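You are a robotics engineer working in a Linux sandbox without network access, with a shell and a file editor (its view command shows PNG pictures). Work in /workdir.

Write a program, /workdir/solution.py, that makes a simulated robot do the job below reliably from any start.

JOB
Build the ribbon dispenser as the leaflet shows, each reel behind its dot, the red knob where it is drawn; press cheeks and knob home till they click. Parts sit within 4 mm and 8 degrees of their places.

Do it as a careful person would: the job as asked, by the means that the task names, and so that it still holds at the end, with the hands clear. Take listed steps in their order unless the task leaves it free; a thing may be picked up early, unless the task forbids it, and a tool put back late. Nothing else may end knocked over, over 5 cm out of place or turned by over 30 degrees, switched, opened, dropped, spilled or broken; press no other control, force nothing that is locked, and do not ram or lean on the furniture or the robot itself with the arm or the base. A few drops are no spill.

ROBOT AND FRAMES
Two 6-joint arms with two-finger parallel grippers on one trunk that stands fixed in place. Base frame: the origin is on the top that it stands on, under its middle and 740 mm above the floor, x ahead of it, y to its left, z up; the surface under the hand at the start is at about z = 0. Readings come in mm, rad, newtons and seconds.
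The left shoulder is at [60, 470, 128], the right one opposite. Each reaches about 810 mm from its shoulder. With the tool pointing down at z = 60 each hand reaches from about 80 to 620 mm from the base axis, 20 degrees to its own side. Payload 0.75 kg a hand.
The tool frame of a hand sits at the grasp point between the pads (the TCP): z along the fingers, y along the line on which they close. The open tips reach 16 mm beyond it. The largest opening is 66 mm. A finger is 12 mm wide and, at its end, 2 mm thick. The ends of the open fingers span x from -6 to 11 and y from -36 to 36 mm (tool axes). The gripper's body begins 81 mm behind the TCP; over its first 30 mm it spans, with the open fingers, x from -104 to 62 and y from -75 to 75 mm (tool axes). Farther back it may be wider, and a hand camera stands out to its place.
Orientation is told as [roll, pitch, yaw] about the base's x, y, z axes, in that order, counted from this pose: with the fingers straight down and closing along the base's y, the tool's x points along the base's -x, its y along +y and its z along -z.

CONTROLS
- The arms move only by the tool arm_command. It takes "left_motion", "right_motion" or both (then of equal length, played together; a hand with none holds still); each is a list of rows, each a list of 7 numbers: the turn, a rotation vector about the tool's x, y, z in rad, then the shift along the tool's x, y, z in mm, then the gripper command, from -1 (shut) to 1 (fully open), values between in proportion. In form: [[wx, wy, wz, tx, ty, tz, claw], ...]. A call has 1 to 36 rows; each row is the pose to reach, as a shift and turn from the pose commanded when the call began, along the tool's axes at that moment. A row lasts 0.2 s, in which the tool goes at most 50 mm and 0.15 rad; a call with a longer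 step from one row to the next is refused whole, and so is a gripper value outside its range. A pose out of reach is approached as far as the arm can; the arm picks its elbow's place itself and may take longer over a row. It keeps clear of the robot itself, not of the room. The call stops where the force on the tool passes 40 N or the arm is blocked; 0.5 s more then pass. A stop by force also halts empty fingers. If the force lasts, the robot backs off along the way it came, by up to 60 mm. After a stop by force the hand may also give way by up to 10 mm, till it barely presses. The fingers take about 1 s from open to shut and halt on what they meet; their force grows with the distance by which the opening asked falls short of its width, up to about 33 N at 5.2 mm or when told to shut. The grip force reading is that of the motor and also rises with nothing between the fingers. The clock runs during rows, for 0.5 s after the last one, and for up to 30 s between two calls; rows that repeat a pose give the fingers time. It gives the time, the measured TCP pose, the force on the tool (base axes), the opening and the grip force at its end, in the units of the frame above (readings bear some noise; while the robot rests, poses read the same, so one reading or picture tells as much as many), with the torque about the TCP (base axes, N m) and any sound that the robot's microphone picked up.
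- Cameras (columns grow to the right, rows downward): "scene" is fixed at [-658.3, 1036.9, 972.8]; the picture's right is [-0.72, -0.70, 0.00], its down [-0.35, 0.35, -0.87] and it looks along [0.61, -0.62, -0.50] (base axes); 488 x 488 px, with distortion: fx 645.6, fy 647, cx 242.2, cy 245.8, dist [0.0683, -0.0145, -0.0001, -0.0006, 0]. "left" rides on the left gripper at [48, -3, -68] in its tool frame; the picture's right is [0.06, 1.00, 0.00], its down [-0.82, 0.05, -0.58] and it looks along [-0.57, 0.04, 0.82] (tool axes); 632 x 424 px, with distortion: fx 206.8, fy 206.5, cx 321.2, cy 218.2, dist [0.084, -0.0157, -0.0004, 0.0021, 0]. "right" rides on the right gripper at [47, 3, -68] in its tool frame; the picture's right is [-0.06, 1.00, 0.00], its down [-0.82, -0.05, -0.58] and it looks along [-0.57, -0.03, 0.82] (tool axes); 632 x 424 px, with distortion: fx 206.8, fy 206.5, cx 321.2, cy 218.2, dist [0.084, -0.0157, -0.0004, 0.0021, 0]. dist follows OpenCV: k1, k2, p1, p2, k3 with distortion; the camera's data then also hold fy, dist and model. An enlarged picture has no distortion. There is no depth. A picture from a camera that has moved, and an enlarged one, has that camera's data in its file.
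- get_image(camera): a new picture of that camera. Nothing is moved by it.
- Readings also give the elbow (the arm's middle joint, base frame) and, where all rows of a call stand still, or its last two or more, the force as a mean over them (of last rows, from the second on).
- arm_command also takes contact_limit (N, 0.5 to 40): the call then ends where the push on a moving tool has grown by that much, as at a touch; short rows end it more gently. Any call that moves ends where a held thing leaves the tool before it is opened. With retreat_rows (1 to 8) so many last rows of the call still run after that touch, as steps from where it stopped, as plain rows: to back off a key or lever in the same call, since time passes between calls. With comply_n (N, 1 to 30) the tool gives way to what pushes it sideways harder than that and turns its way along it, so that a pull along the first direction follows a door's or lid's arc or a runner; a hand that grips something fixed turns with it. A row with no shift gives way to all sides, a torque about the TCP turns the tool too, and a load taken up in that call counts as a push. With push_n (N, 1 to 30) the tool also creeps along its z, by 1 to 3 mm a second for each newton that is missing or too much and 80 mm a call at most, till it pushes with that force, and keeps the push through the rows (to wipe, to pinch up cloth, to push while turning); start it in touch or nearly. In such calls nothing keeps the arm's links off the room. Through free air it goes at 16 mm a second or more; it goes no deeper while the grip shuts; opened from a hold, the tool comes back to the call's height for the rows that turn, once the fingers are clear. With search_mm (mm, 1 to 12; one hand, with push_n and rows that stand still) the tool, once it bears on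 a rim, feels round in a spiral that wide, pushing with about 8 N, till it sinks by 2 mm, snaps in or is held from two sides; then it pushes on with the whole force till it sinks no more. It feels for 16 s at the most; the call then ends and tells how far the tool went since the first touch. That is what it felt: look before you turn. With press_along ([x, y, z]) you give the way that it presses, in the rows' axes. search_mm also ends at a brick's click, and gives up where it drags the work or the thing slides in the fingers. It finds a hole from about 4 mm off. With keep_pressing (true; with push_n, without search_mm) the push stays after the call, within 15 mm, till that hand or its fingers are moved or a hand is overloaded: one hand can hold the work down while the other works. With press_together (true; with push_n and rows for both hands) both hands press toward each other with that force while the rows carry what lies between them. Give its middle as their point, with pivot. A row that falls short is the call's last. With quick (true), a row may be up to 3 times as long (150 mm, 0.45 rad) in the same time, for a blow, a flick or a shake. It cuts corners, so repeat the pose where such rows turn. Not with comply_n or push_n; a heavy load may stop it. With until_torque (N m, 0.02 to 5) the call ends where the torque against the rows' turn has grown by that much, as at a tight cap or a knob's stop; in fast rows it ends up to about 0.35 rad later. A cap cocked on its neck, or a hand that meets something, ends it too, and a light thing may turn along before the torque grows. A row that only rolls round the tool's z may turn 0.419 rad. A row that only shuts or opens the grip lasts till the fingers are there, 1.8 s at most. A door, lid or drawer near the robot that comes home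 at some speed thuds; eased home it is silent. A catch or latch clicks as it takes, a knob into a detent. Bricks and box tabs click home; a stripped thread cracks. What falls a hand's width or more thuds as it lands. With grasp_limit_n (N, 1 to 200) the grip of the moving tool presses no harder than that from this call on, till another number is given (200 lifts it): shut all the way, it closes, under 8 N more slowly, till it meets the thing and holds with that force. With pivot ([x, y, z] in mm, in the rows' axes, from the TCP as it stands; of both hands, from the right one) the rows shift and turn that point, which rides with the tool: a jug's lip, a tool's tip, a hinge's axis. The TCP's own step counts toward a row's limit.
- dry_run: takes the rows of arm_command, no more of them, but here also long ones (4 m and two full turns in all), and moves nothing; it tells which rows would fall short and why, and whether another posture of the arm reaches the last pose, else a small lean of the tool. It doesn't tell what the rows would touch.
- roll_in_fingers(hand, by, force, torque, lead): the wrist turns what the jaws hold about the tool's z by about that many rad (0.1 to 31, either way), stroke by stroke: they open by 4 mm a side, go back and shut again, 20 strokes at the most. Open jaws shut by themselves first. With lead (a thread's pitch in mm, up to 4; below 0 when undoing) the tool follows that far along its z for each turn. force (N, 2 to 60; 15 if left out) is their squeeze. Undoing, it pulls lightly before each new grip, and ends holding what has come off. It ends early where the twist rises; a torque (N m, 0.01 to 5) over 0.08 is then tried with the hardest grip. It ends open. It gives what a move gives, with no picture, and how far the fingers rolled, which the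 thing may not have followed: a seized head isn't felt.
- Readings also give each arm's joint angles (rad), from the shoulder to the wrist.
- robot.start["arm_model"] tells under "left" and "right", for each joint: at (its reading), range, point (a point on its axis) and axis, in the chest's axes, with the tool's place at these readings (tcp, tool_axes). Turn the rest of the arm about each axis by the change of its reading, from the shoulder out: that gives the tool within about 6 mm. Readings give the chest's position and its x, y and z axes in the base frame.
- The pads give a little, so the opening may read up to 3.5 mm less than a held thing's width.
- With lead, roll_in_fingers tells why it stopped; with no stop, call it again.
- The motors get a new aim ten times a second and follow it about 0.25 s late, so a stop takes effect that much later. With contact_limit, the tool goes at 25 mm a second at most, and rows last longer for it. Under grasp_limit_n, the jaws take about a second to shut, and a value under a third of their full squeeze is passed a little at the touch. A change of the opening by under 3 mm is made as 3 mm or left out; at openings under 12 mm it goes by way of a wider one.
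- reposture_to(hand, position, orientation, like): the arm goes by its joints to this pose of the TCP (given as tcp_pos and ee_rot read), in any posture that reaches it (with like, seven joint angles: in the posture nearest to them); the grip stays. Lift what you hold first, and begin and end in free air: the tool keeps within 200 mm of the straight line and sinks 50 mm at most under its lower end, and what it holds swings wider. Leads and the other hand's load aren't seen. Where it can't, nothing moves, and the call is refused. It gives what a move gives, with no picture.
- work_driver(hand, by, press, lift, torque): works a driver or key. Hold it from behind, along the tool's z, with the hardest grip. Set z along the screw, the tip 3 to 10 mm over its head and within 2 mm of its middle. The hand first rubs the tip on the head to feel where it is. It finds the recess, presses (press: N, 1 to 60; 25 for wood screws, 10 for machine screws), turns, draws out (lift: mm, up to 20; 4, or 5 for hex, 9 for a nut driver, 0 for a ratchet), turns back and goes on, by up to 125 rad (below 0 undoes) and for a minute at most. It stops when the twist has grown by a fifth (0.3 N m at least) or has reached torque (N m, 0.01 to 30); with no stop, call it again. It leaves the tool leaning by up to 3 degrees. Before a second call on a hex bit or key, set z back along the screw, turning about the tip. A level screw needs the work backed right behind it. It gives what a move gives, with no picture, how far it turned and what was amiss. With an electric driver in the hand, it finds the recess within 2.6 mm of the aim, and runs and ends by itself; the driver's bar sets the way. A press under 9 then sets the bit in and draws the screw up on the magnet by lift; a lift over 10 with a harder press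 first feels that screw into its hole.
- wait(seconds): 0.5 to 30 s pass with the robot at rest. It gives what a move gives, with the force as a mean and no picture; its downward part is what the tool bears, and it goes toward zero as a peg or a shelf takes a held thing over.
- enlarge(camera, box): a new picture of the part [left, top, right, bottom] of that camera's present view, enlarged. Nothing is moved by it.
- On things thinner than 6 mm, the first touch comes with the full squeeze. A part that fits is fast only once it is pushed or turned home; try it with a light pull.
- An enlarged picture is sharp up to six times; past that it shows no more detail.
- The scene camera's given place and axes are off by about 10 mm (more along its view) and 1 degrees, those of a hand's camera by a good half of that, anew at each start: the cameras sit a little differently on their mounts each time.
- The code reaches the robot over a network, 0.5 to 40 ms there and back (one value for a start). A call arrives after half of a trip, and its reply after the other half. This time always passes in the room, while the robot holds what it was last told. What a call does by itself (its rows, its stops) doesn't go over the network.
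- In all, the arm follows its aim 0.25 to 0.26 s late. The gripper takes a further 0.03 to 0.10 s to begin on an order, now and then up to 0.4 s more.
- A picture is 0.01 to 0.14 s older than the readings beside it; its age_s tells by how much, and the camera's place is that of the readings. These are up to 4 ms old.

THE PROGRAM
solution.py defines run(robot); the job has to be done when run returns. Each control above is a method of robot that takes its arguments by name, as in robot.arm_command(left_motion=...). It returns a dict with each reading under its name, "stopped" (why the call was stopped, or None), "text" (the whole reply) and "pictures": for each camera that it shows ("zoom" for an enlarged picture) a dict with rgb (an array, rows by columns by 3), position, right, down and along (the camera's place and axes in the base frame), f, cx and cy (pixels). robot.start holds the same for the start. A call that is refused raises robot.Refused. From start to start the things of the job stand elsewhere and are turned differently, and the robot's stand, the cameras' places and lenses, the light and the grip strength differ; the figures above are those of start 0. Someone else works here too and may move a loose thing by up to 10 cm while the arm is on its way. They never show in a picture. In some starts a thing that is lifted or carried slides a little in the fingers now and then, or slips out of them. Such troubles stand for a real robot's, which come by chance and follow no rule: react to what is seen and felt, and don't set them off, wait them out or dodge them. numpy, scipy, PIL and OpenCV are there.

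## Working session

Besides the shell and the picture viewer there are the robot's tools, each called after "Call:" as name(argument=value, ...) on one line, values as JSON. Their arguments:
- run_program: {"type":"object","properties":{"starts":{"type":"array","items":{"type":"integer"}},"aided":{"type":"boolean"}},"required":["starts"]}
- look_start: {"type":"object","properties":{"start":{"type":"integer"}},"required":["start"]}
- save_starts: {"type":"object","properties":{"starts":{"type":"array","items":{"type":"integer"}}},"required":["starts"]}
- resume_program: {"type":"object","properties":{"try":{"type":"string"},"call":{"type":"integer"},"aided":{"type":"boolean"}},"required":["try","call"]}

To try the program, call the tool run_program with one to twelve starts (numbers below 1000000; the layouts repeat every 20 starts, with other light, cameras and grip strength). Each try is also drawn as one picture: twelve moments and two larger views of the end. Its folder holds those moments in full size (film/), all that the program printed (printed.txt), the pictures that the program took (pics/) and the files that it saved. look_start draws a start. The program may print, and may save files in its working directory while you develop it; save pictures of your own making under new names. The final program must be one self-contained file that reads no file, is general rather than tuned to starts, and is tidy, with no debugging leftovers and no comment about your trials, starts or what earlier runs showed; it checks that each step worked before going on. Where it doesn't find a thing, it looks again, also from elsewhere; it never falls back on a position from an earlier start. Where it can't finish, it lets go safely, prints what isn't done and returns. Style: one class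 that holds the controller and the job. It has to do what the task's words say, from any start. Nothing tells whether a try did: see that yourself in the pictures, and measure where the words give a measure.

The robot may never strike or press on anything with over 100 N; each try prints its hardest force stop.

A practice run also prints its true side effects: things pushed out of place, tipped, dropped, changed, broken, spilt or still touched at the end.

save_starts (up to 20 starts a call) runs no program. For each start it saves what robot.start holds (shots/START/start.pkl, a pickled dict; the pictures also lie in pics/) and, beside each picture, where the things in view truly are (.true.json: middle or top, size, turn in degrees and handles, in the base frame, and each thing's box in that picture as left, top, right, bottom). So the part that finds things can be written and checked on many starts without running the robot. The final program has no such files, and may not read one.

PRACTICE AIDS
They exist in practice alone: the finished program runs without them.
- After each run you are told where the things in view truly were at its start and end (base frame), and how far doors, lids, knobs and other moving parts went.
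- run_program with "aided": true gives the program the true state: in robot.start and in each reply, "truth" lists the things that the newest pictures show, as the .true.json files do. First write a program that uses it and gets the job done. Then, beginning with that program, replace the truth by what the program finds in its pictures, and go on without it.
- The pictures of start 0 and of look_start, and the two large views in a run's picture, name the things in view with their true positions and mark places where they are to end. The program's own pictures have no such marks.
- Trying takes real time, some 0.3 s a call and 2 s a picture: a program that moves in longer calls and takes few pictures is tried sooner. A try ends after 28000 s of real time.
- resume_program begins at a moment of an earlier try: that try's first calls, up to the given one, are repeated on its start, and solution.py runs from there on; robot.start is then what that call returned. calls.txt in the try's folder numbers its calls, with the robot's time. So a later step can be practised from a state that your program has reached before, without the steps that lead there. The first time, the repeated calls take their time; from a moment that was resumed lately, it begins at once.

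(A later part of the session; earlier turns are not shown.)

```bash
cd /workdir/dev && cat ctl.py
```

```text
from grips import *
#<<
# ---------------------------------------------------------------- the robot and the job

SIGHT = unit([-0.14, 0, 1])                               # the clearest line of sight, in tool axes
HAND_POINTS = np.array([(x, y, z) for x in (-35, 15, 62) for y in range(-75, 76, 25) for z in (-81, -111)]
                       + [(x, y, z) for x, z in ((-104, -100), (-104, -150), (-70, -90), (58, -62), (38, -62))
                          for y in (-25, 0, 25)], float)
STIFFNESS = np.array([100.0, 280, 280, 60, 80, 20])       # of the joints, N m / rad
CARRY_HEIGHT, OPEN, TURNING_X = 140.0, 66.0, 212.0


class Setback(Exception):
    """A step did not go as it should."""


def new_part(name, form, tint, seat):
    """A part: its seat on the base, its pose T while it lies loose and known, where to look for it
    first, whether it has been taken, is on its seat and has yet to click, and the grips that failed on it."""
    return Record(name=name, form=form, tint=tint, seat=seat, T=None, taken=False, placed=False, failed=[],
                  near=np.array([420.0, -210 if form is REEL else 130, 0]), unclicked=form is CHEEK or form is KNOB)


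def on_axle(x):
    return frame((x, MIDLINE, SLOT_FLOOR + HOLE_HEIGHT), turn(EY * 90 * DEG))


def read_pose(reply, name):
    return frame(reply[name + '_tcp_pos'], tool_axes(*reply[name + '_ee_rot'][::-1]))


class Dispenser:
    """Drives both arms and builds the ribbon dispenser."""

    def __init__(self, robot):
        self.robot = robot
        start = robot.start
        chest = frame(start['chest position'], np.array(start['chest axes']).T)
        self.arms = []
        for name, side in (('left', 1), ('right', -1)):
            chain, read = arm_chain(start['arm_model'][name], chest), read_pose(start, name)
            mount = inv(read) @ camera_pose(start['pictures'][name])
            self.arms.append(Record(name=name, side=side, chain=chain, true=chain, errors=np.zeros(18), aim=read,
                                    bias=np.zeros(6), adrift=False, opening=OPEN, mount=mount, lens=mount, held=None,
                                    wide=make_view(start['pictures'][name], None)))
        self.left, self.right = self.arms
        self.clicks = 0
        self.note(start)
        self.sightings, self.rests, self.surveys = [], [], 0
        self.base = self.station = None
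        self.limits = []
        self.cheeks = [new_part(end + ' cheek', CHEEK, 'brown', frame((x, MIDLINE, SLOT_FLOOR)))
                       for end, x in (('pink', -SLOT_X), ('purple', SLOT_X))]
        self.reels = [new_part(colour + ' reel', REEL, colour, on_axle(x)) for colour, x in zip(COLOURS, POCKET_X)]
        self.rod = new_part('rod', ROD, 'beech', on_axle(-SLOT_X - 5))
        self.knob = new_part('knob', KNOB, 'red', on_axle(SLOT_X + 6))
        self.parts = self.cheeks + self.reels + [self.rod, self.knob]

    # ------------------------------------------------------------ moving

    def note(self, reply):
        for arm in self.arms:
            angles = np.array(reply[arm.name + '_joint angles'])[JOINTS]
            arm.q = joints_for(arm.chain, read_pose(reply, arm.name), angles, bounded=False)[0]
            arm.width = reply[arm.name + '_width']
            arm.force = np.array(reply[arm.name + '_ft_force'], float)
        self.clicks += any(word in reply['text'].partition('heard')[2] for word in ('snap', 'click'))
        self.reply = reply

    def hand(self, arm):
        return forward(arm.true, arm.q)[0]

    def play(self, *courses, **options):
        """Plays (arm, joint aims) courses of equal length. Returns whether they ran to their end."""
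        for first in range(0, len(courses[0][1]), 36):
            motions = {}
            for arm, course in courses:
                back, rows = inv(arm.aim), []
                for q in course[first:first + 36]:
                    arm.aim = forward(arm.chain, q)[0]
                    step = back @ arm.aim
                    rows.append([*turn_of(step).tolist(), *step[:3, 3].tolist(), arm.opening / 33 - 1])
                motions[arm.name + '_motion'] = rows
            self.note(self.robot.arm_command(**motions, **options))
            stopped = self.reply['stopped'] or 'out of reach' in self.reply['text']
            if stopped or 'push_n' in options:
                for arm, _ in courses:
                    arm.aim, arm.goal, arm.adrift = read_pose(self.reply, arm.name), np.zeros(6), True
            if 'left the tool' in (self.reply['stopped'] or ''):
                raise Setback('a part has slipped from the fingers')
            if stopped:
                return False
        return True

    def follow(self, arm, path, rest=2, **options):
        """Leads the arm along joint angles, aiming past each by most of the joints' friction."""
        self.reset_aim(arm)
        reach = np.linalg.norm((forward(arm.true, path[-1])[0][:3, 3] - arm.true.points[0])[:2])
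        friction = np.array([3.0, 0.02 * reach, 5.0, 0.5, 0.0, 3.5]) / 1000
        course, sense, turned = [], np.zeros(6), arm.q.copy()
        for q in path:
            moved = np.abs(q - turned) > 8e-4
            sense, turned = np.where(moved, np.sign(q - turned), sense), np.where(moved, q, turned)
            course.append(q + arm.bias + friction * sense)
        arm.goal = path[-1]
        return self.play((arm, self.spaced(arm, course + [course[-1]] * rest + [path[-1] + arm.bias])), **options)

    def spaced(self, arm, course):
        """The course, with aims put in where a step would be too long for a row."""
        aims, here = [self.aimed(arm)], arm.aim
        for q in course:
            last, here = here, forward(arm.chain, q)[0]
            step = twist_between(last, here)
            count = 1 + int(max(np.linalg.norm(step[:3]) / 0.135, np.linalg.norm(step[3:]) / 45))
            aims += list(np.linspace(aims[-1], q, count + 1)[1:])
        return aims[1:]

    def aimed(self, arm):
        return joints_for(arm.chain, arm.aim, arm.q, bounded=False)[0]

    def path(self, arm, q0, q1, step):
        """Joint angles that take the tool along a straight line, step mm a row, easing in and out."""
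        a, b = forward(arm.true, q0)[0], forward(arm.true, q1)[0]
        length = max(np.linalg.norm(b[:3, 3] - a[:3, 3]), 330 * np.abs(q1 - q0).max(),
                     330 * np.linalg.norm(twist_between(a, b)[:3]))
        count = int(np.ceil(1.3 * length / step + 0.01))
        t = np.arange(1, count + 1) / count
        path = []
        for share in 0.55 * t + 0.45 * t * t * (3 - 2 * t):
            q = q0 + share * (q1 - q0)
            T = frame(a[:3, 3] + share * (b[:3, 3] - a[:3, 3]), forward(arm.true, q)[0][:3, :3])
            path.append(joints_for(arm.true, T, q)[0])
        return path[:-1] + [q1]

    def move(self, arm, *poses, step=20.0, **options):
        """Moves the tool straight to each pose in turn, in the posture that it has."""
        path = [arm.q]
        for T in poses:
            path += self.path(arm, path[-1], joints_for(arm.true, T, path[-1])[0], step)
        return self.follow(arm, path[1:], **options)

    def travel(self, arm, T, height=CARRY_HEIGHT):
        """Moves the tool up, across and down to a pose."""
        here, goal = self.hand(arm), posture_for(arm.true, T)[0]
        stops = [goal]
        if np.linalg.norm((T - here)[:2, 3]) > 30 or np.abs(goal - arm.q).max() > 0.4:
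            stops = [self.raised(arm, arm.q, height), self.raised(arm, goal, height), goal]
        path = [arm.q]
        for q in stops:
            if np.abs(q - path[-1]).max() > 1e-3 or q is goal:
                path += self.path(arm, path[-1], q, 28.0)
        if not self.follow(arm, path[1:]):
            raise Setback('the %s arm was stopped on its way' % arm.name)

    def raised(self, arm, q, height):
        """Joint angles with the tool lifted to a height, and drawn in as far as that needs."""
        T = forward(arm.true, q)[0]
        if T[2, 3] >= height:
            return q
        inward = unit((arm.true.points[0] - T[:3, 3]) * [1, 1, 0])
        for back in range(0, 90, 10):
            lifted, miss = joints_for(arm.true, shifted(T, (height - T[2, 3]) * EZ + back * inward), q)
            if miss < 1:
                break
        return lifted

    def settle(self, arm, T, within=1.2, tries=6):
        """Corrects the aim till the readings put the tool at a pose. Returns the miss that is left."""
        goal = joints_for(arm.true, T, arm.q)[0]
        for _ in range(tries):
            if np.abs(arm.goal - goal).max() < 1e-3:
                arm.bias = np.clip(arm.bias + 0.6 * np.clip(goal - arm.q, -0.015, 0.015), -0.04, 0.04)
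            if self.miss(arm, T) < within:
                break
            self.follow(arm, self.path(arm, arm.q, goal, 10.0))
        return self.miss(arm, T)

    def creep(self, arm, T):
        """Moves the tool to a pose nearby, and corrects the next aim by what it has missed."""
        went = self.move(arm, T, step=6)
        if went:
            arm.bias = np.clip(arm.bias + 0.55 * np.clip(arm.goal - arm.q, -0.008, 0.008), -0.05, 0.05)
        return went

    def miss(self, arm, T):
        return float(np.linalg.norm(twist_between(self.hand(arm), T) * [60, 60, 60, 1, 1, 1]))

    def still(self, arm, rows):
        return arm, [self.aimed(arm)] * rows

    def open_to(self, arm, opening, **options):
        arm.opening = float(opening)
        self.play(self.still(arm, 2), **options)

    def along(self, arm, way):
        """A true direction, as the arm's own controls count it in its tool's axes."""
        ahead = joints_for(arm.true, shifted(self.hand(arm), 5 * way), arm.q, bounded=False)[0]
        return unit((inv(forward(arm.chain, arm.q)[0]) @ forward(arm.chain, ahead)[0])[:3, 3]).tolist()

    def retreat(self, arm, shift):
        """Shifts the aim straight, from wherever it is."""
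        length = np.linalg.norm(shift)
        way, count = np.array(self.along(arm, unit(shift))), int(length / 8) + 1
        rows = [[0, 0, 0, *(way * length * min(1, (i + 1) / count)).tolist(), arm.opening / 33 - 1] for i in range(count + 1)]
        self.note(self.robot.arm_command(**{arm.name + '_motion': rows}))
        arm.aim, arm.goal, arm.adrift = read_pose(self.reply, arm.name), np.zeros(6), True

    def reset_aim(self, arm):
        """Makes the commanded pose known again, if a call has shifted it."""
        if arm.adrift:
            aim = forward(arm.chain, arm.q + arm.bias)[0]
            angles = Rotation.from_matrix(aim[:3, :3] @ tool_axes()).as_euler('xyz')
            try:
                self.note(self.robot.reposture_to(hand=arm.name, position=aim[:3, 3].tolist(), orientation=angles.tolist(),
                                                  like=list(self.reply[arm.name + '_joint angles'])))
            except self.robot.Refused:
                return
            arm.aim, arm.adrift = aim, False

    def give(self, arm, force):
        """How far (mm) the tool gives way to a force."""
        J = forward(arm.true, arm.q)[1][3:]
        return J @ (J.T @ force / 1000 / STIFFNESS)

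    def lean(self, *pushes):
        """For each (arm, pose, force) the aim goes to the pose and on by what makes that force."""
        courses = []
        for arm, T, force in pushes:
            goal = joints_for(arm.true, T, arm.q)[0]
            torque = forward(arm.true, goal)[1][3:].T @ force / 1000
            first = self.aimed(arm)
            last = goal + arm.bias + torque / STIFFNESS
            courses.append((arm, [first + share * (last - first) for share in (0.25, 0.5, 0.75, 1, 1, 1)]))
            arm.goal = np.zeros(6)
        return self.play(*courses)

    def room(self, arm, q):
        """How far (mm) the arm is from meeting the robot's own body."""
        T = forward(arm.chain, q)[0]
        wrist = apply(T, -200 * EZ)
        forearm = wrist + 150 * unit((arm.chain.points[0] - wrist) * [1, 1, 0])
        return min(np.hypot(*apply(T, HAND_POINTS)[:, :2].T).min() - 85, np.hypot(*wrist[:2]) - 178,
                   np.hypot(*forearm[:2]) - 150, np.hypot(wrist[0], wrist[2] - 128) - 178)

    def strain(self, arm, T, floor=12.0):
        """How awkward a tool pose is for an arm: 0 if easy, infinite if it is not to be had."""
        q, miss = posture_for(arm.true, T)
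        room = self.room(arm, q)
        if miss > 0.5 or room < 0 or apply(T, HAND_POINTS)[:, 2].min() < floor:
            return np.inf
        return (max(0.0, 1.0 - q[2]) * 3 + max(0.0, 0.6 - abs(q[4])) * 4 + max(0.0, q[4] - 1.6) * 4
                + max(0.0, abs(q[5]) - 2.5) * 3 + max(0.0, 25 - room) / 15)

    def park(self, arm):
        T = frame((230, arm.side * 400, 210), tool_axes(0, -10 * DEG))
        if np.linalg.norm((T - self.hand(arm))[:3, 3]) > 40:
            self.travel(arm, T)

    def other(self, arm):
        return self.right if arm is self.left else self.left

    # ------------------------------------------------------------ seeing

    def look(self, arm, points=None, margin=12.0):
        """A picture from the hand's camera, enlarged to the given points and a margin (mm) round them."""
        if points is None:
            picture = self.robot.get_image(camera=arm.name)['pictures'][arm.name]
        else:
            wide = arm.wide
            wide.camera = body(None, self.hand(arm) @ arm.lens)
            around = np.reshape(points, (-1, 1, 3)) + margin * np.vstack([np.eye(3), -np.eye(3)])
            uv = np.clip(project(wide, around.reshape(-1, 3)), 0, wide.size)
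            half = wide.size / 2 * np.clip((np.ptp(uv, axis=0) / wide.size).max(), 1 / 6, 0.98)
            middle = np.clip((uv.min(0) + uv.max(0)) / 2, half, wide.size - half)
            box = np.r_[middle - half, middle + half].tolist()
            picture = self.robot.enlarge(camera=arm.name, box=box)['pictures']['zoom']
        arm.q = joints_for(arm.chain, camera_pose(picture) @ inv(arm.mount), arm.q, bounded=False)[0]
        hand = body(None, self.hand(arm))
        view = make_view(picture, body(None, arm.lens, parent=hand))
        view.arm, view.q, view.hand, view.fingers = arm, arm.q, hand, fingers(FINGER, arm.width, hand)
        return view

    def viewpoint(self, arm, target, distance, axes):
        """The tool pose with these axes from which the camera sees a point well."""
        return frame(np.asarray(target, float) - axes @ (arm.lens[:3, 3] + distance * SIGHT), axes)

    def outward(self, arm, target, swing=0.0, pitch=0.0, roll=0.0):
        """Tool axes that face from the arm's shoulder to a point, swung, pitched and rolled (degrees)."""
        yaw = heading(np.asarray(target) - arm.true.points[0])
        return turn(EZ * yaw) @ turn(EY * -pitch * DEG + EX * roll * DEG) @ tool_axes(swing * DEG)

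    def locate_lens(self, arm):
        """Finds where the camera truly sits on the hand, from the open fingers in its picture."""
        for _ in range(2):
            view = self.look(arm, apply(self.hand(arm), [(0, y, z) for y in (-40, 40) for z in (20, -15)]), 8)
            view.camera = body(None, np.eye(4), 0.6 * DEG, (6, 6, 12), parent=body(None, arm.mount))
            pair = fingers(FINGER_OUTLINE, arm.width, None)
            search(view, pair, view.camera, grid(None, None, None, (15, 1.5), (15, 1.5), (40, 2.5)))
            fit([view], pair, blurs=(2, 1, 0.5, 0.25))
            if min(finger.match for finger in pair) < 0.7:
                return False
            arm.lens = world(view.camera)
            if min(finger.seen for finger in pair) > 54:
                break
        return True

    def views_of_base(self, arm):
        return sum(s.arm is arm for s in self.sightings)

    def base_points(self):
        return apply(self.base, [(x, y, DECK) for x in (-120, 120) for y in (-48, 48)])

    def fitted(self, base, but=None):
        return [body(part.form, base @ part.seat) for part in self.parts if part.placed and part is not but]

    def in_hands(self):
        return [body(arm.held.part.form, self.hand(arm) @ arm.held.T) for arm in self.arms if arm.held]

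    def sight_base(self, arm, wide=False):
        """Looks for the base from where the arm is; a good sighting also teaches the arm's errors."""
        count = self.views_of_base(arm)
        slack = (5.0, 3.0, 2.0)[count] * DEG if count < 3 else 0.6 * DEG
        view = self.look(arm, None if wide or self.base is None else self.base_points(), 10 + 500 * slack)
        for guess in [self.base] * (count >= 3) + base_guesses(view)[:3]:
            hiding = view.fingers + self.fitted(guess) + self.in_hands()
            base = track_base(view, guess, hiding) if guess is self.base else fit_base(view, guess, hiding, slack)
            if base.match > 0.66 and base.seen > 150 or guess is self.base and base.match > 0.75 and base.seen > 50:
                break
        else:
            return False
        level = flat(*base.T[:2, 3], 0, heading(base.T[:3, 0]))
        if not self.rests or self.rests[-1] is None:
            self.rests[-1:] = [level]
        elif np.linalg.norm(twist_between(level, self.rests[-1]) * [0, 0, 200, 1, 1, 0]) > 3 + 600 * slack:
            self.rests.append(level)
        relative = inv(view.hand.T) @ base.T
        weight = np.linalg.inv(base.cov + np.diag(np.r_[[0.1 * DEG] * 3, [0.4] * 3] ** 2))
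        self.sightings.append(Record(arm=arm, q=view.q, relative=relative, weight=weight,
                                     rest=len(self.rests) - 1, tried=False))
        calibrate(self.arms, self.sightings, self.rests)
        self.base = forward(arm.true, view.q)[0] @ relative
        return True

    def base_touched(self):
        if self.rests[-1] is not None:
            self.rests.append(None)

    def find_base(self, arm=None):
        """Finds the base: where it was, and else all over the table."""
        if self.base is not None:
            arm = arm or min(self.arms, key=lambda a: np.linalg.norm((self.hand(a) - self.base)[:2, 3]))
            if np.linalg.norm((self.hand(arm) - self.base)[:2, 3]) < 150 and self.sight_base(arm):
                return arm
            self.park(self.other(arm))
            for pitch, swing in ((10, 0), (25, 40), (25, -40), (40, 0)):
                T = self.viewpoint(arm, self.base[:3, 3], 290, self.outward(arm, self.base[:3, 3], swing, pitch))
                if self.strain(arm, T) < np.inf:
                    self.travel(arm, T)
                    if self.sight_base(arm) or self.sight_base(arm, wide=True):
                        return arm
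        for x, y, swing in ((250, 60, 0), (250, 220, 0), (300, 60, 50), (220, 100, -50), (380, 200, 0)):
            for arm in self.arms[::-1]:
                target = (x, arm.side * y, 0)
                T = self.viewpoint(arm, target, 350, self.outward(arm, target, swing * arm.side, 15))
                if self.strain(arm, T) < np.inf and not arm.held:
                    self.park(self.other(arm))
                    self.travel(arm, T)
                    if self.sight_base(arm, wide=True):
                        return arm
        raise Setback('the base is not to be seen')

    def learn_arm(self, arm, wanted=6):
        """Looks at the base from several sides, to learn how far the arm is from its readings."""
        self.park(self.other(arm))
        for distance, swing, pitch, roll in ((270, 0, 15, 0), (250, 60, 15, 15), (220, 90, 0, -15), (250, -60, 15, -15),
                                             (220, -90, 5, 15), (230, 0, 38, 0), (280, 30, 30, 20), (280, -30, 30, -20),
                                             (300, 70, 35, 0), (300, -70, 35, 0), (330, 0, 45, 0)):
            if self.views_of_base(arm) >= wanted:
                break
            middle = self.base[:3, 3] + DECK * EZ
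            T = self.viewpoint(arm, middle, distance, self.outward(arm, middle, swing, pitch, roll))
            if self.strain(arm, T) < np.inf:
                self.travel(arm, T)
                if not self.sight_base(arm):
                    self.sight_base(arm, wide=True)

    def get_ready(self):
        for arm in sorted(self.arms, key=lambda a: -a.side * self.hand(a)[1, 3]):
            self.park(arm)
        for arm in self.arms:
            for yaw, x in ((0, 300), (-50, 260), (40, 300), (-90, 240)):
                self.travel(arm, frame((x, arm.side * 330, 190), tool_axes(arm.side * yaw * DEG)))
                if self.locate_lens(arm):
                    break
        self.learn_arm(self.find_base())
        self.learn_arm(self.right)

    # ------------------------------------------------------------ the base

    def off_station(self):
        return np.linalg.norm(twist_between(self.base, self.station) * [0, 0, 150, 1, 1, 0])

    def shift_base(self):
        """Carries the base to the station."""
        for _ in range(6):
            self.find_base()
            if self.off_station() < 15:
                return
            yaw, y = heading(self.base[:3, 0]), np.clip(self.base[1, 3], -40, 0)
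            level, plans = flat(*self.base[:2, 3], 0, yaw), []
            ends = [self.station, flat(TURNING_X, y, 0, heading(self.station[:3, 0])), flat(TURNING_X + 10, y, 0, yaw)]
            for arm in self.arms:
                for hold in base_grips(self.reels[0].placed):
                    first = self.strain(arm, level @ hold.T)
                    plans += [(hold.cost + 3 * i + max(first, self.strain(arm, shifted(end @ hold.T, 15 * EZ))), arm, hold, end)
                              for i, end in enumerate(ends) if first < np.inf and np.abs(end - level).max() > 0.2]
            cost, arm, hold, end = min(plans + [(np.inf,) * 4], key=lambda plan: plan[0])
            if cost == np.inf:
                raise Setback('the base is out of reach')
            self.learn_arm(arm)
            self.carry_base(arm, hold, end)
        raise Setback('the base could not be put in its place')

    def carry_base(self, arm, hold, end):
        arm.opening, before = OPEN, self.base
        self.travel(arm, self.hover(arm, self.base @ hold.T, 70))
        for height in (45, 14):
            if not self.sight_base(arm) or np.linalg.norm((self.base - before)[:3, 3]) > 15:
                return
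            arm.opening = min(hold.width + 18, OPEN)
            self.move(arm, self.hover(arm, self.base @ hold.T, height))
        grip = self.base @ hold.T
        self.settle(arm, shifted(grip, 14 * EZ))
        if not self.sight_base(arm) or np.linalg.norm((self.base - before)[:3, 3]) > 15:
            return
        self.move(arm, grip, step=8)
        self.settle(arm, grip, 1.5, 2)
        self.base_touched()
        self.open_to(arm, 0)
        if -6 < arm.width - hold.width < 3.5:
            lifted, above = shifted(grip, 14 * EZ), shifted(end @ hold.T, 14 * EZ)
            first, last = joints_for(arm.true, lifted, arm.q)[0], posture_for(arm.true, above)[0]
            stops = [first, last]
            if abs(wrap(heading(end[:3, 0]) - heading(self.base[:3, 0]))) > 12 * DEG:
                stops[1:1] = [joints_for(arm.true, shifted(T, (TURNING_X - middle[0, 3]) * EX), q)[0]
                              for T, middle, q in ((lifted, self.base, first), (above, end, last))]
            path = [arm.q]
            for q in stops:
                path += self.path(arm, path[-1], q, 20)
            self.follow(arm, path[1:])
            self.settle(arm, above, 2)
            self.move(arm, end @ hold.T, step=5)
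            self.base = self.hand(arm) @ inv(hold.T)
        self.open_to(arm, min(hold.width + 18, OPEN))
        self.move(arm, self.hover(arm, self.hand(arm), 70))
        self.open_to(arm, OPEN)

    def hover(self, arm, T, height):
        """A pose so much above T, drawn in as far as the arm needs."""
        q = self.raised(arm, posture_for(arm.true, T)[0], T[2, 3] + height)
        return forward(arm.true, q)[0]
```

```bash
cd /workdir/dev && sed -n 245,290p job.py; cat shapes.py grips.py
```

```text
        part, hold = arm.held.part, arm.held.hold
        others = self.surroundings(part)
        end = min([self.access(arm, part, shifted(T, 3 * EZ), hold, others) for T in self.stops(part, others)]
                  + [Record(cost=np.inf)], key=lambda way: way.cost)
        if end.cost < np.inf:
            self.set_down(arm, end.T)
        else:
            self.travel(arm, frame((240, self.station[1, 3] + 190 * arm.side, 90), self.hand(arm)[:3, :3]))
            T = self.hand(arm) @ arm.held.T
            points = np.vstack([apply(T, part.form.edges[:, :3]), apply(self.hand(arm), finger_points(OPEN))])
            self.move(arm, shifted(self.hand(arm), (3 - points[:, 2].min()) * EZ), step=8)
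            part.near = self.let_go(arm, 20)[:3, 3]

    def fetch(self, part, offset):
        """Takes a part and carries it near its seat. Returns the arm and the seat as its hold counts it."""
        for _ in range(4):
            arm = next((arm for arm in self.arms if arm.held and arm.held.part is part), None)
            if arm:
                end = self.access(arm, part, self.base @ part.seat, arm.held.hold, self.surroundings(part))
                if end.cost < np.inf:
                    seat, before = inv(self.base) @ end.T, self.base
                    self.travel(arm, self.holding(arm, shifted(seat, offset)))
                    self.see_base(arm)
                    if np.linalg.norm(twist_between(before, self.base) * [0, 0, 150, 1, 1, 0]) > 20:
                        raise Setback('the base has been moved')
                    self.check_held(arm)
                    return arm, seat
                self.put_aside(arm)
            plan = self.route(part)
            log('plan', part.name, plan.final, round(plan.cost, 2), plan.arm.name, plan.hold.width, ps(plan.start.T @ plan.hold.T), ps(plan.end.T @ plan.hold.T))
            self.take(part, plan)
            if not plan.final:
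                self.set_down(plan.arm, plan.end.T)
        raise Setback('the %s cannot be brought to its place' % part.name)

    def on_seat(self, part, T):
        """Whether a pose in the base's frame is the part's seat; a cheek stands higher till it has clicked."""
        shift = (T - part.seat)[:3, 3] - (3 * EZ if part.form is CHEEK and part.unclicked else 0)
        reach = np.array([3.5, 3.5, 6 if part.form is CHEEK and part.unclicked else 3.5])
        lean = min(np.linalg.norm(turn_of(T @ likeness @ inv(part.seat))) for likeness in likenesses(part.form))
        return np.linalg.norm(shift / reach) < 1 and lean < 8 * DEG

    def seated(self, view, part):
        """Whether a view shows the part on its seat."""
        others, base = view.fingers + self.surroundings(part), body(None, self.base)
        for raised in (0, 5) if part.form is CHEEK and part.unclicked else (0,):
from fit import *
#<<
# ---------------------------------------------------------------- the parts
# The base's frame lies in the middle of its underside, x towards the knob's end, the dots at -y.

COLOURS = ('pink', 'yellow', 'teal', 'purple')
DECK, RAIL_TOP, MIDLINE, SLOT_X, SLOT_FLOOR = 20.2, 28.0, 3.5, 102.0, 8.0
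POCKET_X = (-63.0, -21.0, 21.0, 63.0)
DOTS = np.array([(x, -36.3, DECK) for x in POCKET_X])
HOLE_HEIGHT, REEL_RADIUS, ROD_LENGTH, HEAD_LENGTH, KNOB_LENGTH = 40.0, 28.0, 228.0, 20.0, 21.0


def base_shape():
    edges = [rectangle(-120, 120, -48.5, 48.5, DECK, (-1, -1, 0), gap=4),
             rectangle(-120, 120, -48.5, 48.5, 7.7, DARKER, 0.5, 6)]
    edges += [line((x, y, 8), (x, y, DECK - 1), (x / 120, y / 48.5, 0), weight=0.5) for x in (-120, 120) for y in (-48.5, 48.5)]
    solids = [block(-120, 120, -48.5, 48.5, 0, DECK)]
    for side in (-1, 1):
        edges.append(rectangle(side * SLOT_X - 5.4, side * SLOT_X + 5.4, -21.8, 28.8, DECK, LIGHTER, gap=2.6))
        y0, y1 = sorted((MIDLINE + side * 20.6, MIDLINE + side * 26.9))
        edges.append(rectangle(-77.9, 77.9, y0, y1, RAIL_TOP, weight=0.4, gap=4.4))
        solids.append(block(-77.9, 77.9, y0, y1, 20, RAIL_TOP))
    for dot, step in zip(DOTS, [(-0.5, -1, 0), (-1, 0, -1), (0, 1, 1), (0, 0, 1)]):
        edges.append(arc(dot, 7.5, 20, step, 1.5))
        for side in (-1, 1):
            x0, x1 = sorted((dot[0] + side * 12.3, dot[0] + side * 15.1))
            edges += [line((x0, -13.5, RAIL_TOP), (x0, 20.5, RAIL_TOP), -EX, DARKER, 0.3, 4.4),
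                      line((x1, -13.5, RAIL_TOP), (x1, 20.5, RAIL_TOP), EX, DARKER, 0.3, 4.4)]
            solids.append(block(x0, x1, -17, 24, 20, RAIL_TOP))
    return shape(edges, solids)


def cheek_shape():
    """Upright on its foot, its faces across x."""
    a = np.linspace(0, np.pi, 17)
    rim = [(25, 0)] + list(zip(25 * np.cos(a), 39.5 + 22.1 * np.sin(a))) + [(-25, 0), (25, 0)]
    edges = []
    for x in (-5.0, 5.0):
        edges.append(arc(np.array([x, 0, 39.7]), 5.9, 18, u=EY, v=EZ))
        edges += [line((x, *p), (x, *q), (x / 5, q[1] - p[1], p[0] - q[0]), gap=2.4) for p, q in zip(rim, rim[1:])]
    edges += [line((-5, y, 0), (5, y, 0), -EZ, gap=1.2) for y in (-25, 25)]
    return shape(edges, [solid([(x, *p) for x in (-5, 5) for p in rim], 0.15)],
                 [barrel((-5, 0, 39.5), 10 * EX, 25 * EY, 22.1 * EZ, gap=1.2)])


def reel_shape():
    """About its middle, its axis along z."""
    edges = [arc(EZ * side * z, r, n) for side in (-1, 1) for z, r, n in ((11, 28, 48), (9.35, 28, 48), (11, 8.6, 18))]
    solids = [drum((-11, 25.5), (11, 25.5)), drum((-11, 28), (-9.35, 28)), drum((11, 28), (9.35, 28))]
    return shape(edges, solids, [round_wall(-8, 8, 25.5)])


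def knob_shape():
    """Its mouth at the origin, its closed end towards z."""
    edges = [arc(0 * EZ, 12, 28), arc(16.5 * EZ, 12, 28), arc(KNOB_LENGTH * EZ, 9, 24)]
    return shape(edges, [drum((0, 12), (16.5, 12), (KNOB_LENGTH, 9))], [round_wall(1, 15, 12)])


def rod_shape():
    """The shoulder of its head at the origin, its tip towards z."""
    edges = [arc(0 * EZ, 11, 28), arc((2 - HEAD_LENGTH) * EZ, 11, 28), arc(-HEAD_LENGTH * EZ, 9, 24),
             arc(ROD_LENGTH * EZ, 2.5, 10), arc((ROD_LENGTH - 4) * EZ, 5, 12)]
    solids = [drum((0, 11), (2 - HEAD_LENGTH, 11), (-HEAD_LENGTH, 9)),
              drum((0, 5), (ROD_LENGTH - 4, 5), (ROD_LENGTH, 2.5))]
    return shape(edges, solids, [round_wall(-16, -1, 11), round_wall(2, ROD_LENGTH - 5, 5, 0.5)])


def finger_shapes():
    """One finger in tool axes, its pad at y = 0: its outline, and the room that it hides."""
    back, front, outer = np.array([-1.2, 0, 16]), np.array([8.7, 0, 16]), np.array([8.7, 1.5, 16])
    edges = [line(back, front, EZ, LIGHTER, 2, 1.1), line(back, (-14.2, 3.5, -20.8), -EX, LIGHTER, 1, 1.5),
             line(outer, (14.4, 13.3, -11.6), EX + EY, LIGHTER, 1, 1.1)]
    wedge = [(x, y, 17) for x in (-2, 9.7) for y in (-0.3, 2.5)]
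    wedge += [(-28, 4, -60), (26, 0, -60), (-28, 35, -60), (26, 37, -60)]
    knuckle = [(x, y, z) for x in (0, 28) for y in (1, 26) for z in (-36, -70)]
    return shape(edges, []), shape(edges, [solid(wedge, 0), solid(knuckle, 0)])


BASE, CHEEK, REEL, KNOB, ROD = base_shape(), cheek_shape(), reel_shape(), knob_shape(), rod_shape()
FINGER_OUTLINE, FINGER = finger_shapes()
HOLDER = Record(solids=[block(5, 11, -25, 25, 0, 11), block(-11, -5, -25, 25, 0, 11)])


def fingers(form, width, hand):
    return [body(form, np.diag([1.0, side, 1, 1]) @ frame((0, width / 2, 0)), parent=hand) for side in (1, -1)]
from find import *
#<<
# ---------------------------------------------------------------- ways to hold the parts

PAD_X = 3.0


def grip(point, closing, approach, width, cost=0.0, depth=16.0):
    """A hold, in the part's frame, with the fingertips so deep past a point."""
    axes = np.column_stack([np.cross(closing, approach), closing, approach])
    return Record(T=frame(point - axes @ [PAD_X, 0, 16 - depth], axes), width=width, cost=cost)


def slant(straight, aside, degrees):
    return straight * np.cos(degrees * DEG) + aside * np.sin(degrees * DEG)


def grips(form):
    if form is CHEEK:
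        return ([grip(33 * EZ, EY, slant(-EZ, EX, p), 50, 1.5 * (p < 0), 12) for p in (-12, 0, 12, 25, 40)]
                + [grip(38 * EZ, EX, slant(-EZ, EY, p), 10, 3) for p in range(-40, 41, 20)]
                + [grip(31 * EZ, EY, slant(-EZ, EX, p), 50, 2, 0) for p in (35, 45, 55)]
                + [grip(25 * EZ, EY, slant(-EZ, EX, p), 50, 2, 3) for p in (-90, 90)])
    if form is REEL:
        return ([grip(19 * EX, EZ, -EX, 22)]
                + [grip(6 * EZ, EY, slant(-EZ, EX, p), 56, 2, 12) for p in (-55, -45, -35, 0, 35, 45, 55)])
    if form is ROD:
        return [grip(-HEAD_LENGTH / 2 * EZ, -EY, slant(-EX, EZ, p), 22, abs(p - 20) / 20 + (depth < 12), depth)
                for p in (10, 20, 30) for depth in (12, 7)]
    return [grip(12 * EZ, EY, slant(-EZ, EX, p), 24, 0, 5) for p in (-90, -65, -45, -35, -15, 0, 15, 35, 45, 65, 90)]


def base_grips(loaded):
    """Holds of the base: across its rails, or, while its pockets are empty, across a pair of their walls."""
    spots = [(x, EY, EX, 53.8) for x in (0, -42, 42)] + [(x, EX, EY, 17.4) for x in (0, -42, 42) if not loaded]
    return [grip(np.array([x, MIDLINE, DECK + 1.5 + abs(p) / 12]), side * closing, slant(-EZ, aside, p), width,
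                 abs(x) / 12 + abs(p) / 12 + (width < 50), 0)
            for x, closing, aside, width in spots for side in (-1, 1) for p in ((0,) if loaded else (0, -22, 22))]


def likenesses(form):
    """The turns that leave a part looking as it did."""
    spins = [frame(axes=turn(EZ * a * DEG)) for a in range(0, 360, 180 if form is CHEEK else 10)]
    return spins + [S @ frame(axes=turn(EX * np.pi)) for S in spins] * (form is REEL)


def finger_points(opening):
    """Points on the outside of both fingers, in tool axes."""
    points = []
    for back in (0, 6, 12, 20, 28, 38, 50, 64, 80):
        for x in np.linspace(-1.5 - 0.35 * back, 9 + 0.21 * back, 3):
            points += [(x, side * (opening / 2 + y), 16 - back) for side in (-1, 1) for y in (0, 2 + 0.42 * back)]
    return np.array(points)


def clearance(points, things):
    """How far the nearest of some points is from the things."""
    least = np.inf
    for thing in things:
        local = apply(inv(world(thing)), points)
        for planes in thing.form.solids:
            least = min(least, (local @ planes[:, :3].T + planes[:, 3]).max(axis=1).min())
    return least
```

```bash
cd /workdir/dev && cat find.py; cat devtail.py e5.py ed.py dv.py build.py
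```

```text
from shapes import *
from kin import *
#<<
# ---------------------------------------------------------------- finding things by colour

LEAFLET_X = 520.0                                         # the work area ends here, ahead of the robot

# Hue from, hue to (degrees), least chroma, least and most lightness.
TINTS = {'pink': (332, 385, 14, 40, 100), 'yellow': (70, 112, 36, 45, 100), 'teal': (175, 245, 8, 22, 100),
         'purple': (280, 332, 15, 12, 100), 'red': (5, 41, 36, 12, 75), 'beech': (64, 100, 14, 38, 100),
         'brown': (30, 66, 10, 5, 68)}


def tinted(lab, name):
    low, high, chroma, dark, light = TINTS[name]
    hue = (np.degrees(np.arctan2(lab[..., 2], lab[..., 1])) - low) % 360
    return ((hue < high - low) & (np.hypot(lab[..., 1], lab[..., 2]) > chroma)
            & (lab[..., 0] > dark) & (lab[..., 0] <= light))


def patches(view, mask, z, least, most):
    """The middles, at height z, of the mask's patches that show between least and most mm^2."""
    count, _, stats, middles = cv2.connectedComponentsWithStats(mask.astype(np.uint8))
    places = at_height(view, middles[1:], z)
    reach = (places - eye_of(view)) @ world(view.camera)[:3, 2]
    area = stats[1:, cv2.CC_STAT_AREA] * (reach / view.f[0]) ** 2
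    keep = (area > least) & (area < most) & (stats[1:, cv2.CC_STAT_AREA] > 5) & (np.hypot(*places[:, :2].T) < 750)
    return places[keep][np.argsort(-area[keep])]


def base_guesses(view):
    """Poses of the base that put its dots on coloured spots of the picture, the best first."""
    spots = [patches(view, tinted(view.lab, name), DECK, 35, 450) for name in COLOURS]
    guesses = []
    for i, j in ((0, 3), (0, 2), (1, 3), (0, 1), (1, 2), (2, 3)):
        for a in spots[i]:
            for b in spots[j]:
                pitch = (b - a) / (j - i)
                if not 31 < np.linalg.norm(pitch) < 54:
                    continue
                hits = sum(np.any(np.linalg.norm(spots[k] - a - (k - i) * pitch, axis=1) < 7) for k in range(4))
                T = flat(0, 0, 0, heading(pitch))
                T = shifted(T, (a + b) / 2 - apply(T, (DOTS[i] + DOTS[j]) / 2))
                middle, eye = (a + b) / 2, eye_of(view)
                T = shifted(T, (middle - eye) * (42 / np.linalg.norm(pitch) - 1))
                if all(np.linalg.norm(T[:3, 3] - other[:3, 3]) > 25 for _, other in guesses):
                    guesses.append((hits, T))
    return [T for _, T in sorted(guesses, key=lambda guess: -guess[0])]


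def fit_base(view, guess, others, slack):
    """The base near a guess, where the camera may be turned by slack (rad) from where it is thought."""
    best = None
    leans = (0.0,) if slack < 2 * DEG else (0.0, -slack, slack)
    for lean in leans:
        base = body(BASE, guess, slack + np.array([0, 0, 3 * DEG]), (15, 15, 1 + 250 * slack))
        base.T = guess @ frame(DOTS[0]) @ frame(axes=turn(EX * lean)) @ frame(-DOTS[0])
        fit([view], [base], others, (4, 2.5, 1.5, 0.7, 0.35))
        if best is None or base.match > best.match:
            best = base
        if best.match > 0.85:
            break
    return best


def track_base(view, guess, others):
    """The base near where it was, for a camera whose place is well known."""
    base = body(BASE, guess, np.array([0.6, 0.6, 3]) * DEG, (6, 6, 2))
    search(view, [base], base, grid(None, None, (3 * DEG, 0.75 * DEG), (9, 1), (9, 1), None), others, 1.0)
    fit([view], [base], others, (1.2, 0.7, 0.35))
    return base


def silhouette(view, thing):
    """Which pixels a thing covers."""
    uv = project(view, apply(world(thing), thing.form.edges[:, :3]))
    mask = np.zeros(view.lab.shape[:2], np.uint8)
    cv2.fillConvexPoly(mask, cv2.convexHull(np.clip(uv, -2000, 2000).round().astype(np.int32)), 1)
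    return mask > 0


def tint_share(view, thing, tint, others):
    """The share of the thing's visible middle that has its tint."""
    points = thing.form.edges[:, :3]
    core = thing.form.middle + (points - thing.form.middle) * (0.8 if thing.form is not ROD else [0.5, 0.5, 0.95])
    if thing.form is ROD:
        core = np.vstack([core, np.linspace(0, ROD_LENGTH - 5, 60)[:, None] * EZ])
    core = apply(world(thing), core)
    uv = project(view, core)
    keep = inside(view, uv) & ~hidden(core, eye_of(view), others)
    return float(tinted(colours_at(view.lab, uv[keep]), tint).mean()) if keep.sum() > 8 else 0.0


def stances(form):
    """The ways in which a part may rest on a level top: its pose at the origin, and the turns to try."""
    lying, half = turn(EY * 90 * DEG), np.arange(0, 180, 15) * DEG
    whole = np.r_[half, half + np.pi]
    if form is CHEEK:
        return [(frame(), half), (frame((-30, 0, 5), lying), whole)]
    if form is REEL:
        return [(frame(REEL_RADIUS * EZ, lying), half), (frame(11 * EZ), [0.0])]
    if form is ROD:
        return [(frame(11 * EZ, turn(EY * 91.5 * DEG)), whole)]
    return [(frame(), [0.0]), (frame((-KNOB_LENGTH / 2, 0, 12), lying), whole[::2]),
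            (frame(KNOB_LENGTH * EZ, turn(EX * np.pi)), [0.0]), (frame(5 * EZ, turn(EY * 25 * DEG)), whole[::2])]


def hulls(mask, least):
    """The convex hulls of a mask's patches of more than so many pixels."""
    out = np.zeros(mask.shape, np.uint8)
    for contour in cv2.findContours(mask.astype(np.uint8), cv2.RETR_EXTERNAL, cv2.CHAIN_APPROX_SIMPLE)[0]:
        if cv2.contourArea(contour) > least:
            cv2.fillConvexPoly(out, cv2.convexHull(contour), 1)
    return out > 0


def opened(mask, size):
    size = int(size) | 1
    return cv2.morphologyEx(mask.astype(np.uint8), cv2.MORPH_OPEN, np.ones((size, size), np.uint8)) > 0


def seeds(view, part, known, base, on_base):
    """Places in front of the leaflet where a part may be, by its colour, leaving out things that are known."""
    light, per_mm = view.lab[..., 0], view.f[0] / eye_of(view)[2]
    coarse = np.stack(np.meshgrid(*[np.arange(4, n, 8) for n in view.size]), -1)
    near = cv2.resize(at_height(view, coarse, 0)[..., 0].clip(-1e3, 1e3), view.lab.shape[1::-1]) < LEAFLET_X
    mask = tinted(view.lab, part.tint)
    for thing in known + [body(BASE, base)] * (part.form is CHEEK or not on_base):
        mask &= ~silhouette(view, thing)
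    masks, wood = [mask], tinted(view.lab, 'beech') & near
    if part.form is CHEEK and mask.any():
        grounds = [hulls(opened(m, 5 * per_mm), (70 * per_mm) ** 2) for m in (wood, near & (view.lab[..., 1] < -6))]
        masks = [mask & ground for ground in grounds] + [mask & (light < np.median(light[mask]) - 8)]
    elif part.tint == 'yellow' and wood.any():
        tone = np.hypot(view.lab[..., 1], view.lab[..., 2]) + np.degrees(np.arctan2(view.lab[..., 2], view.lab[..., 1]))
        masks = [mask & (tone > np.median(tone[wood]) + more) for more in (30, 18, 8)] + [mask]
    least, most = (120, 1300) if part.form is KNOB else (260 if on_base else 150, 6000)
    height = 36 if part.form is REEL else part.form.middle[2] + 6
    places = []
    for mask in masks:
        for place in patches(view, opened(mask, 4 * per_mm), height, least, most):
            if place[0] < LEAFLET_X and all(np.linalg.norm(place - other) > 20 for other in places):
                places.append(place)
    return places


def refine(views, part, T, others, turn_sd=3 * DEG, shift_sd=4.0, blurs=(2, 1.2, 0.7, 0.35), parent=None):
    """Fits a part near a pose. Its 'merit' tells how well the edges agree, from 0 to 1; its 'likeness'
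    counts the colour too."""
    thing = body(part.form, T, turn_sd, shift_sd, parent)
    if part.form is CHEEK and parent is None and T[2, 2] > 0.9:
        others = others + [body(HOLDER, np.eye(4), parent=thing)]
    fit(views, [thing], others, blurs)
    thing.merit = thing.match * thing.seen / (thing.seen + 4)
    thing.likeness = thing.merit * min(1.0, 0.3 + 1.4 * tint_share(views[0], thing, part.tint, others))
    return thing


def locate(view, part, seed, others, askew=False):
    """The best fit of a part near the line of sight through a point: resting in any way on the table or
    a low top, or else askew or on something higher."""
    tries, pixel = [], project(view, seed)
    shifts = grid(None, None, None, (20, 2), (20, 2), None)
    rests = [(0.0, np.eye(3)), (8.0, np.eye(3))]
    if askew:
        rests = [(20.0, np.eye(3)), (28.0, np.eye(3))]
        rests += [(top, turn(turn(EZ * way) @ EX * lean * DEG)) for top, lean in ((10.0, 18), (22.0, 18), (18.0, 38))
                  for way in np.arange(0, 360, 45) * DEG]
    for index, (stance, yaws) in enumerate(stances(part.form)):
        middle = apply(stance, part.form.middle)
        for top, lean in rests if index == 1 or part.form is REEL else rests[:2]:
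            x, y, z = at_height(view, pixel, top + middle[2])
            for yaw in yaws:
                thing = body(part.form, frame((x, y, z), lean @ turn(EZ * yaw)) @ frame(-middle) @ stance)
                tries.append((search(view, [thing], thing, shifts, others, 2.5), thing.T))
    tries.sort(key=lambda t: -t[0])
    spread = (10 * DEG, 10.0, (3, 2, 1.2, 0.7, 0.35)) if askew else (np.array([3, 3, 8]) * DEG, (6, 6, 3))
    return max([refine([view], part, T, others, *spread) for _, T in tries[:12 if askew else 6]],
               key=lambda thing: thing.likeness)


def locate_rod(view, part, others, sweep):
    """Fits of the rod on or along a long patch of light wood, turned from it by up to sweep."""
    mask = opened(tinted(view.lab, 'beech'), 3).astype(np.uint8)
    tries = []
    for contour in cv2.findContours(mask, cv2.RETR_EXTERNAL, cv2.CHAIN_APPROX_SIMPLE)[0]:
        rim = at_height(view, contour[:, 0], 8.0)[:, :2]
        (x, y), sides, angle = cv2.minAreaRect(rim.astype(np.float32))
        if not 150 < max(sides) < 450 or np.hypot(x, y) > 700:
            continue
        along = (angle + 90 * (sides[1] > sides[0])) * DEG
        for yaw in along + np.arange(-sweep, sweep + 0.01, 10 * DEG):
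            for end in (0, np.pi):
                for z, dip in ((27.0, 0.0), (8.0, 1.5 * DEG), (16.0, 1.5 * DEG)):
                    pivot = body(None, flat(x, y, z, yaw + end))
                    seat = frame(axes=turn(EY * (90 * DEG + dip))) @ frame(-ROD.middle)
                    thing = body(ROD, seat, parent=body(None, np.eye(4), parent=pivot))
                    across = min(min(sides) / 2 + 6, 75)
                    twists = grid(None, None, (4.5 * DEG, 1.5 * DEG), (30, 5), (across, 2.5), None)
                    tries.append((search(view, [thing], thing.parent, twists, others, 3.0), world(thing)))
    fits = []
    for _, T in sorted(tries, key=lambda t: -t[0])[:6]:
        thing = body(ROD, np.eye(4), parent=body(None, T))
        search(view, [thing], thing, grid(None, None, None, (2, 1), (2, 1), (45, 1.5)), others)
        fits.append(refine([view], part, world(thing), others, 1.5 * DEG, 3.0))
    return sorted(fits, key=lambda thing: -thing.likeness)


def locate_threaded_rod(view, seat, others):
    """The best fit of the rod part way through the cheeks, its head sagging."""
    tries = []
    for out in range(10, 215, 20):
        for sag in (0, 2, 4, 7):
            line_up = body(None, frame(seat[:3, 3], axes_with_z(seat[:3, 2] + EZ * sag * DEG)))
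            thing = body(ROD, frame(-out * EZ), parent=line_up)
            tries.append((search(view, [thing], thing, grid(None, None, None, (3, 1), (3, 1), (10, 1)), others), world(thing)))
    return [body(ROD, max(tries, key=lambda t: t[0])[1])]
#<<
import pickle as _pk, time as _time, os as _os, sys as _sys, copy as _copy, traceback as _tb
np.set_printoptions(precision=2,suppress=True,linewidth=220)
_OUT=open('out.txt','w'); _N=[0,0]; _TRUTH=[None]; _J=[None]
def log(*a): print(f'[{_N[0]}]',*a,file=_OUT,flush=True)
def tw(A,B): return twist_between(A,B)*[57.3,57.3,57.3,1,1,1]
def ps(T): return f'({T[0,3]:.1f},{T[1,3]:.1f},{T[2,3]:.1f}) z{np.round(T[:3,2],3)} yaw {heading(T[:3,0])/DEG:.1f}'
class _Rob:
    def __init__(s,r): s.r=r; s.start=r.start; s.Refused=r.Refused
    def __getattr__(s,n):
        f=getattr(s.r,n)
        def g(**k):
            _N[0]+=1
            if _N[0]>750: raise RuntimeError('too long')
            rep=f(**k)
            if rep.get('truth'): _TRUTH[0]=rep['truth']
            ex=[l for l in rep['text'].split('\n') if l.strip() and 'joints allow' not in l and not l.startswith(('time_s','left_','right_','chest','stops so far'))]
            if n not in('enlarge','get_image') and (ex or rep['stopped']): log('   >>',n,{a:b for a,b in k.items() if 'motion' not in a},rep['stopped'],' | '.join(ex)[:500])
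            return rep
        return g
_fit=fit
def _draw(view,groups,blur):
    im=view.rgb.copy()
    for e in groups:
        if e.view is not view: continue
        pts,gap,tr,sd=misfit(e,blur); uv=project(view,pts)
        for (u,v),t in zip(uv,tr): cv2.circle(im,(int(u*8),int(v*8)),8,(0,255,255) if t>.5 else (255,0,255),-1,cv2.LINE_AA,3)
    return im
def _name(f):
    for n in('BASE','CHEEK','REEL','KNOB','ROD','FINGER_OUTLINE','BOARD'):
        if globals().get(n) is f: return n
    return '?'
def fit(views,things,others=(),blurs=(3.0,1.5,0.7,0.35)):
    g=_fit(views,things,others,blurs); _N[1]+=1
    s=' '.join(f'{_name(t.form)} {t.match:.2f}/{t.seen}' for t in things); who=_sys._getframe(1).f_code.co_name
    if len(blurs)>1 or blurs[0]<1:
        im=np.hstack([_draw(v,g,blurs[-1]) for v in views]); cv2.putText(im,f'{_N[0]} {who} {s}',(4,14),0,.45,(0,255,255),1)
        cv2.imwrite(f'f{_N[0]:04d}_{_N[1]:04d}.jpg',im[...,::-1]); log('   fit',_N[1],who,s)
    return g
_look=Dispenser.look
def _lk(self,arm,*a,**k):
    v=_look(self,arm,*a,**k)
    _pk.dump(dict(rgb=v.rgb,f=v.f,centre=v.centre,dist=v.dist,hand=v.hand.T,lens=arm.lens,width=arm.width,arm=arm.name,q=v.q,truth=_TRUTH[0],base=self.base,held=[(a.held.part.name,self.hand(a)@a.held.T) for a in self.arms if a.held],placed=[p.name for p in self.parts if p.placed],who=_sys._getframe(1).f_code.co_name),open(f'v{_N[0]:04d}.pkl','wb'))
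    return v
Dispenser.look=_lk
def _trace(name,show=None):
    f=getattr(Dispenser,name)
    def g(self,*a,**k):
        lab=' '.join(getattr(x,'name','') for x in a if isinstance(x,Record))
        if show is None: log('>',name,lab)
        try: r=f(self,*a,**k)
        except Setback as e: log('  !!',name,lab,e); raise
        if show: log('<',name,lab,show(self,r,*a))
        return r
    setattr(Dispenser,name,g)
def truth(name): return [t for t in (_TRUTH[0] or []) if name in t['name']]
_trace('sight_base',lambda s,r,arm,*a:f'{r} '+(ps(s.base)+f' rest {len(s.rests)} misfit {s.sightings[-1].misfit:.1f} off {arm.errors[:6]/DEG}' if r else ''))
_trace('locate_lens',lambda s,r,arm:f'{r} {tw(arm.mount,arm.lens)}')
_trace('settle',lambda s,r,arm,T,*a:f'{r:.2f} {tw(T,s.hand(arm))}')
_trace('open_to',lambda s,r,arm,*a:f'{a} -> {arm.width} grip {s.reply[arm.name+"_grip_force"]}')
for _n in('shift_base','carry_base','find_base','learn_arm'): _trace(_n)

_play=Dispenser.play; _PL=open('play.pkl','wb')
def _pl(self,*courses,**k):
    pre=[(a.q.copy(),a.bias.copy(),a.opening) for a,_ in courses]
    r=_play(self,*courses,**k)
    for (a,c),p in zip(courses,pre):
        _pk.dump(dict(n=_N[0],arm=a.name,q0=p[0],bias=p[1],course=np.array(c),q=a.q.copy(),goal=getattr(a,'goal',None),force=a.force,moment=np.array(self.reply[a.name+'_moment']),Jn=forward(a.chain,a.q)[1],stopped=self.reply['stopped'],k=k,hand=self.hand(a),J=forward(a.true,a.q)[1],held=bool(a.held),who=_sys._getframe(2).f_code.co_name),_PL); _PL.flush()
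    return r
Dispenser.play=_pl

_SH={n:globals()[n] for n in('BASE','CHEEK','REEL','KNOB','ROD','FINGER','FINGER_OUTLINE','HOLDER')}
class _P(_pk.Pickler):
    def persistent_id(s,o):
        for n,f in _SH.items():
            if o is f: return n
class _U(_pk.Unpickler):
    def persistent_load(s,n): return _SH[n]
_ns=Dispenser.next_step
def _next(self):
    _P(open(f'state{_N[0]:04d}.pk','wb')).dump({k:v for k,v in vars(self).items() if k!='robot'}); log('STATE',[p.name for p in self.undone()][:1])
    return _ns(self)
Dispenser.next_step=_next
def resumed(robot,path):
    j=Dispenser.__new__(Dispenser); j.__dict__.update(_U(open(path,'rb')).load()); j.robot=_Rob(robot); _N[0]=int(path[-7:-3]); return j
#<<
for _n in('take','fetch','survey','spot','fit_cheek','fit_reel','fit_rod','fit_knob','let_go','bring','set_down','route','recover','put_aside'): _trace(_n)
_trace('resight',lambda s,r,arm,p:ps(p.T))
def run(robot):
    j=Dispenser(_Rob(robot))
    try: j.build()
    except Exception: log(_tb.format_exc()); print('FAILED')
def sub(f,a,b,n=1):
    s=open(f).read(); assert s.count(a)>=1,(f,a); open(f,'w').write(s.replace(a,b) if n==0 else s.replace(a,b,n))
def method(f,name,new):
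    import re
    s=open(f).read()
    m=re.search(r'^    def %s\(.*?(?=^    def |^    # ----|\Z)'%name,s,re.S|re.M); assert m,name
    open(f,'w').write(s[:m.start()]+(new.strip('\n')+'\n\n' if new.strip() else '')+s[m.end():])
def func(f,name,new):
    import re
    s=open(f).read()
    m=re.search(r'^def %s\(.*?(?=^\S|\Z)'%name,s,re.S|re.M); assert m,name
    open(f,'w').write(s[:m.start()]+(new.strip('\n')+'\n\n\n' if new.strip() else '')+s[m.end():])
import sys; sys.path.insert(0,'/workdir/dev')
import pickle,glob,json,time
from ctl import *
from mont import mont
from viz import draw
np.set_printoptions(precision=2,suppress=True,linewidth=220)
def load(p):
    d=pickle.load(open(p,'rb')); hand=body(None,d['hand'])
    v=make_view(dict(rgb=d['rgb'],f=d['f'][0],fy=d['f'][1],cx=d['centre'][0]+.5,cy=d['centre'][1]+.5,dist=d['dist']),body(None,d['lens'],parent=hand))
    v.hand=hand; v.fingers=fingers(FINGER,d['width'],hand); v.d=d; return v
import sys,re
out=[]
for f in sys.argv[1:]:
    s=open('/workdir/dev/'+f+'.py').read()
    if '#<<\n' in s: s=s.split('#<<\n',1)[1]
    out.append(s.strip('\n'))
open('/workdir/solution.py','w').write('\n\n\n'.join(out)+'\n')
```

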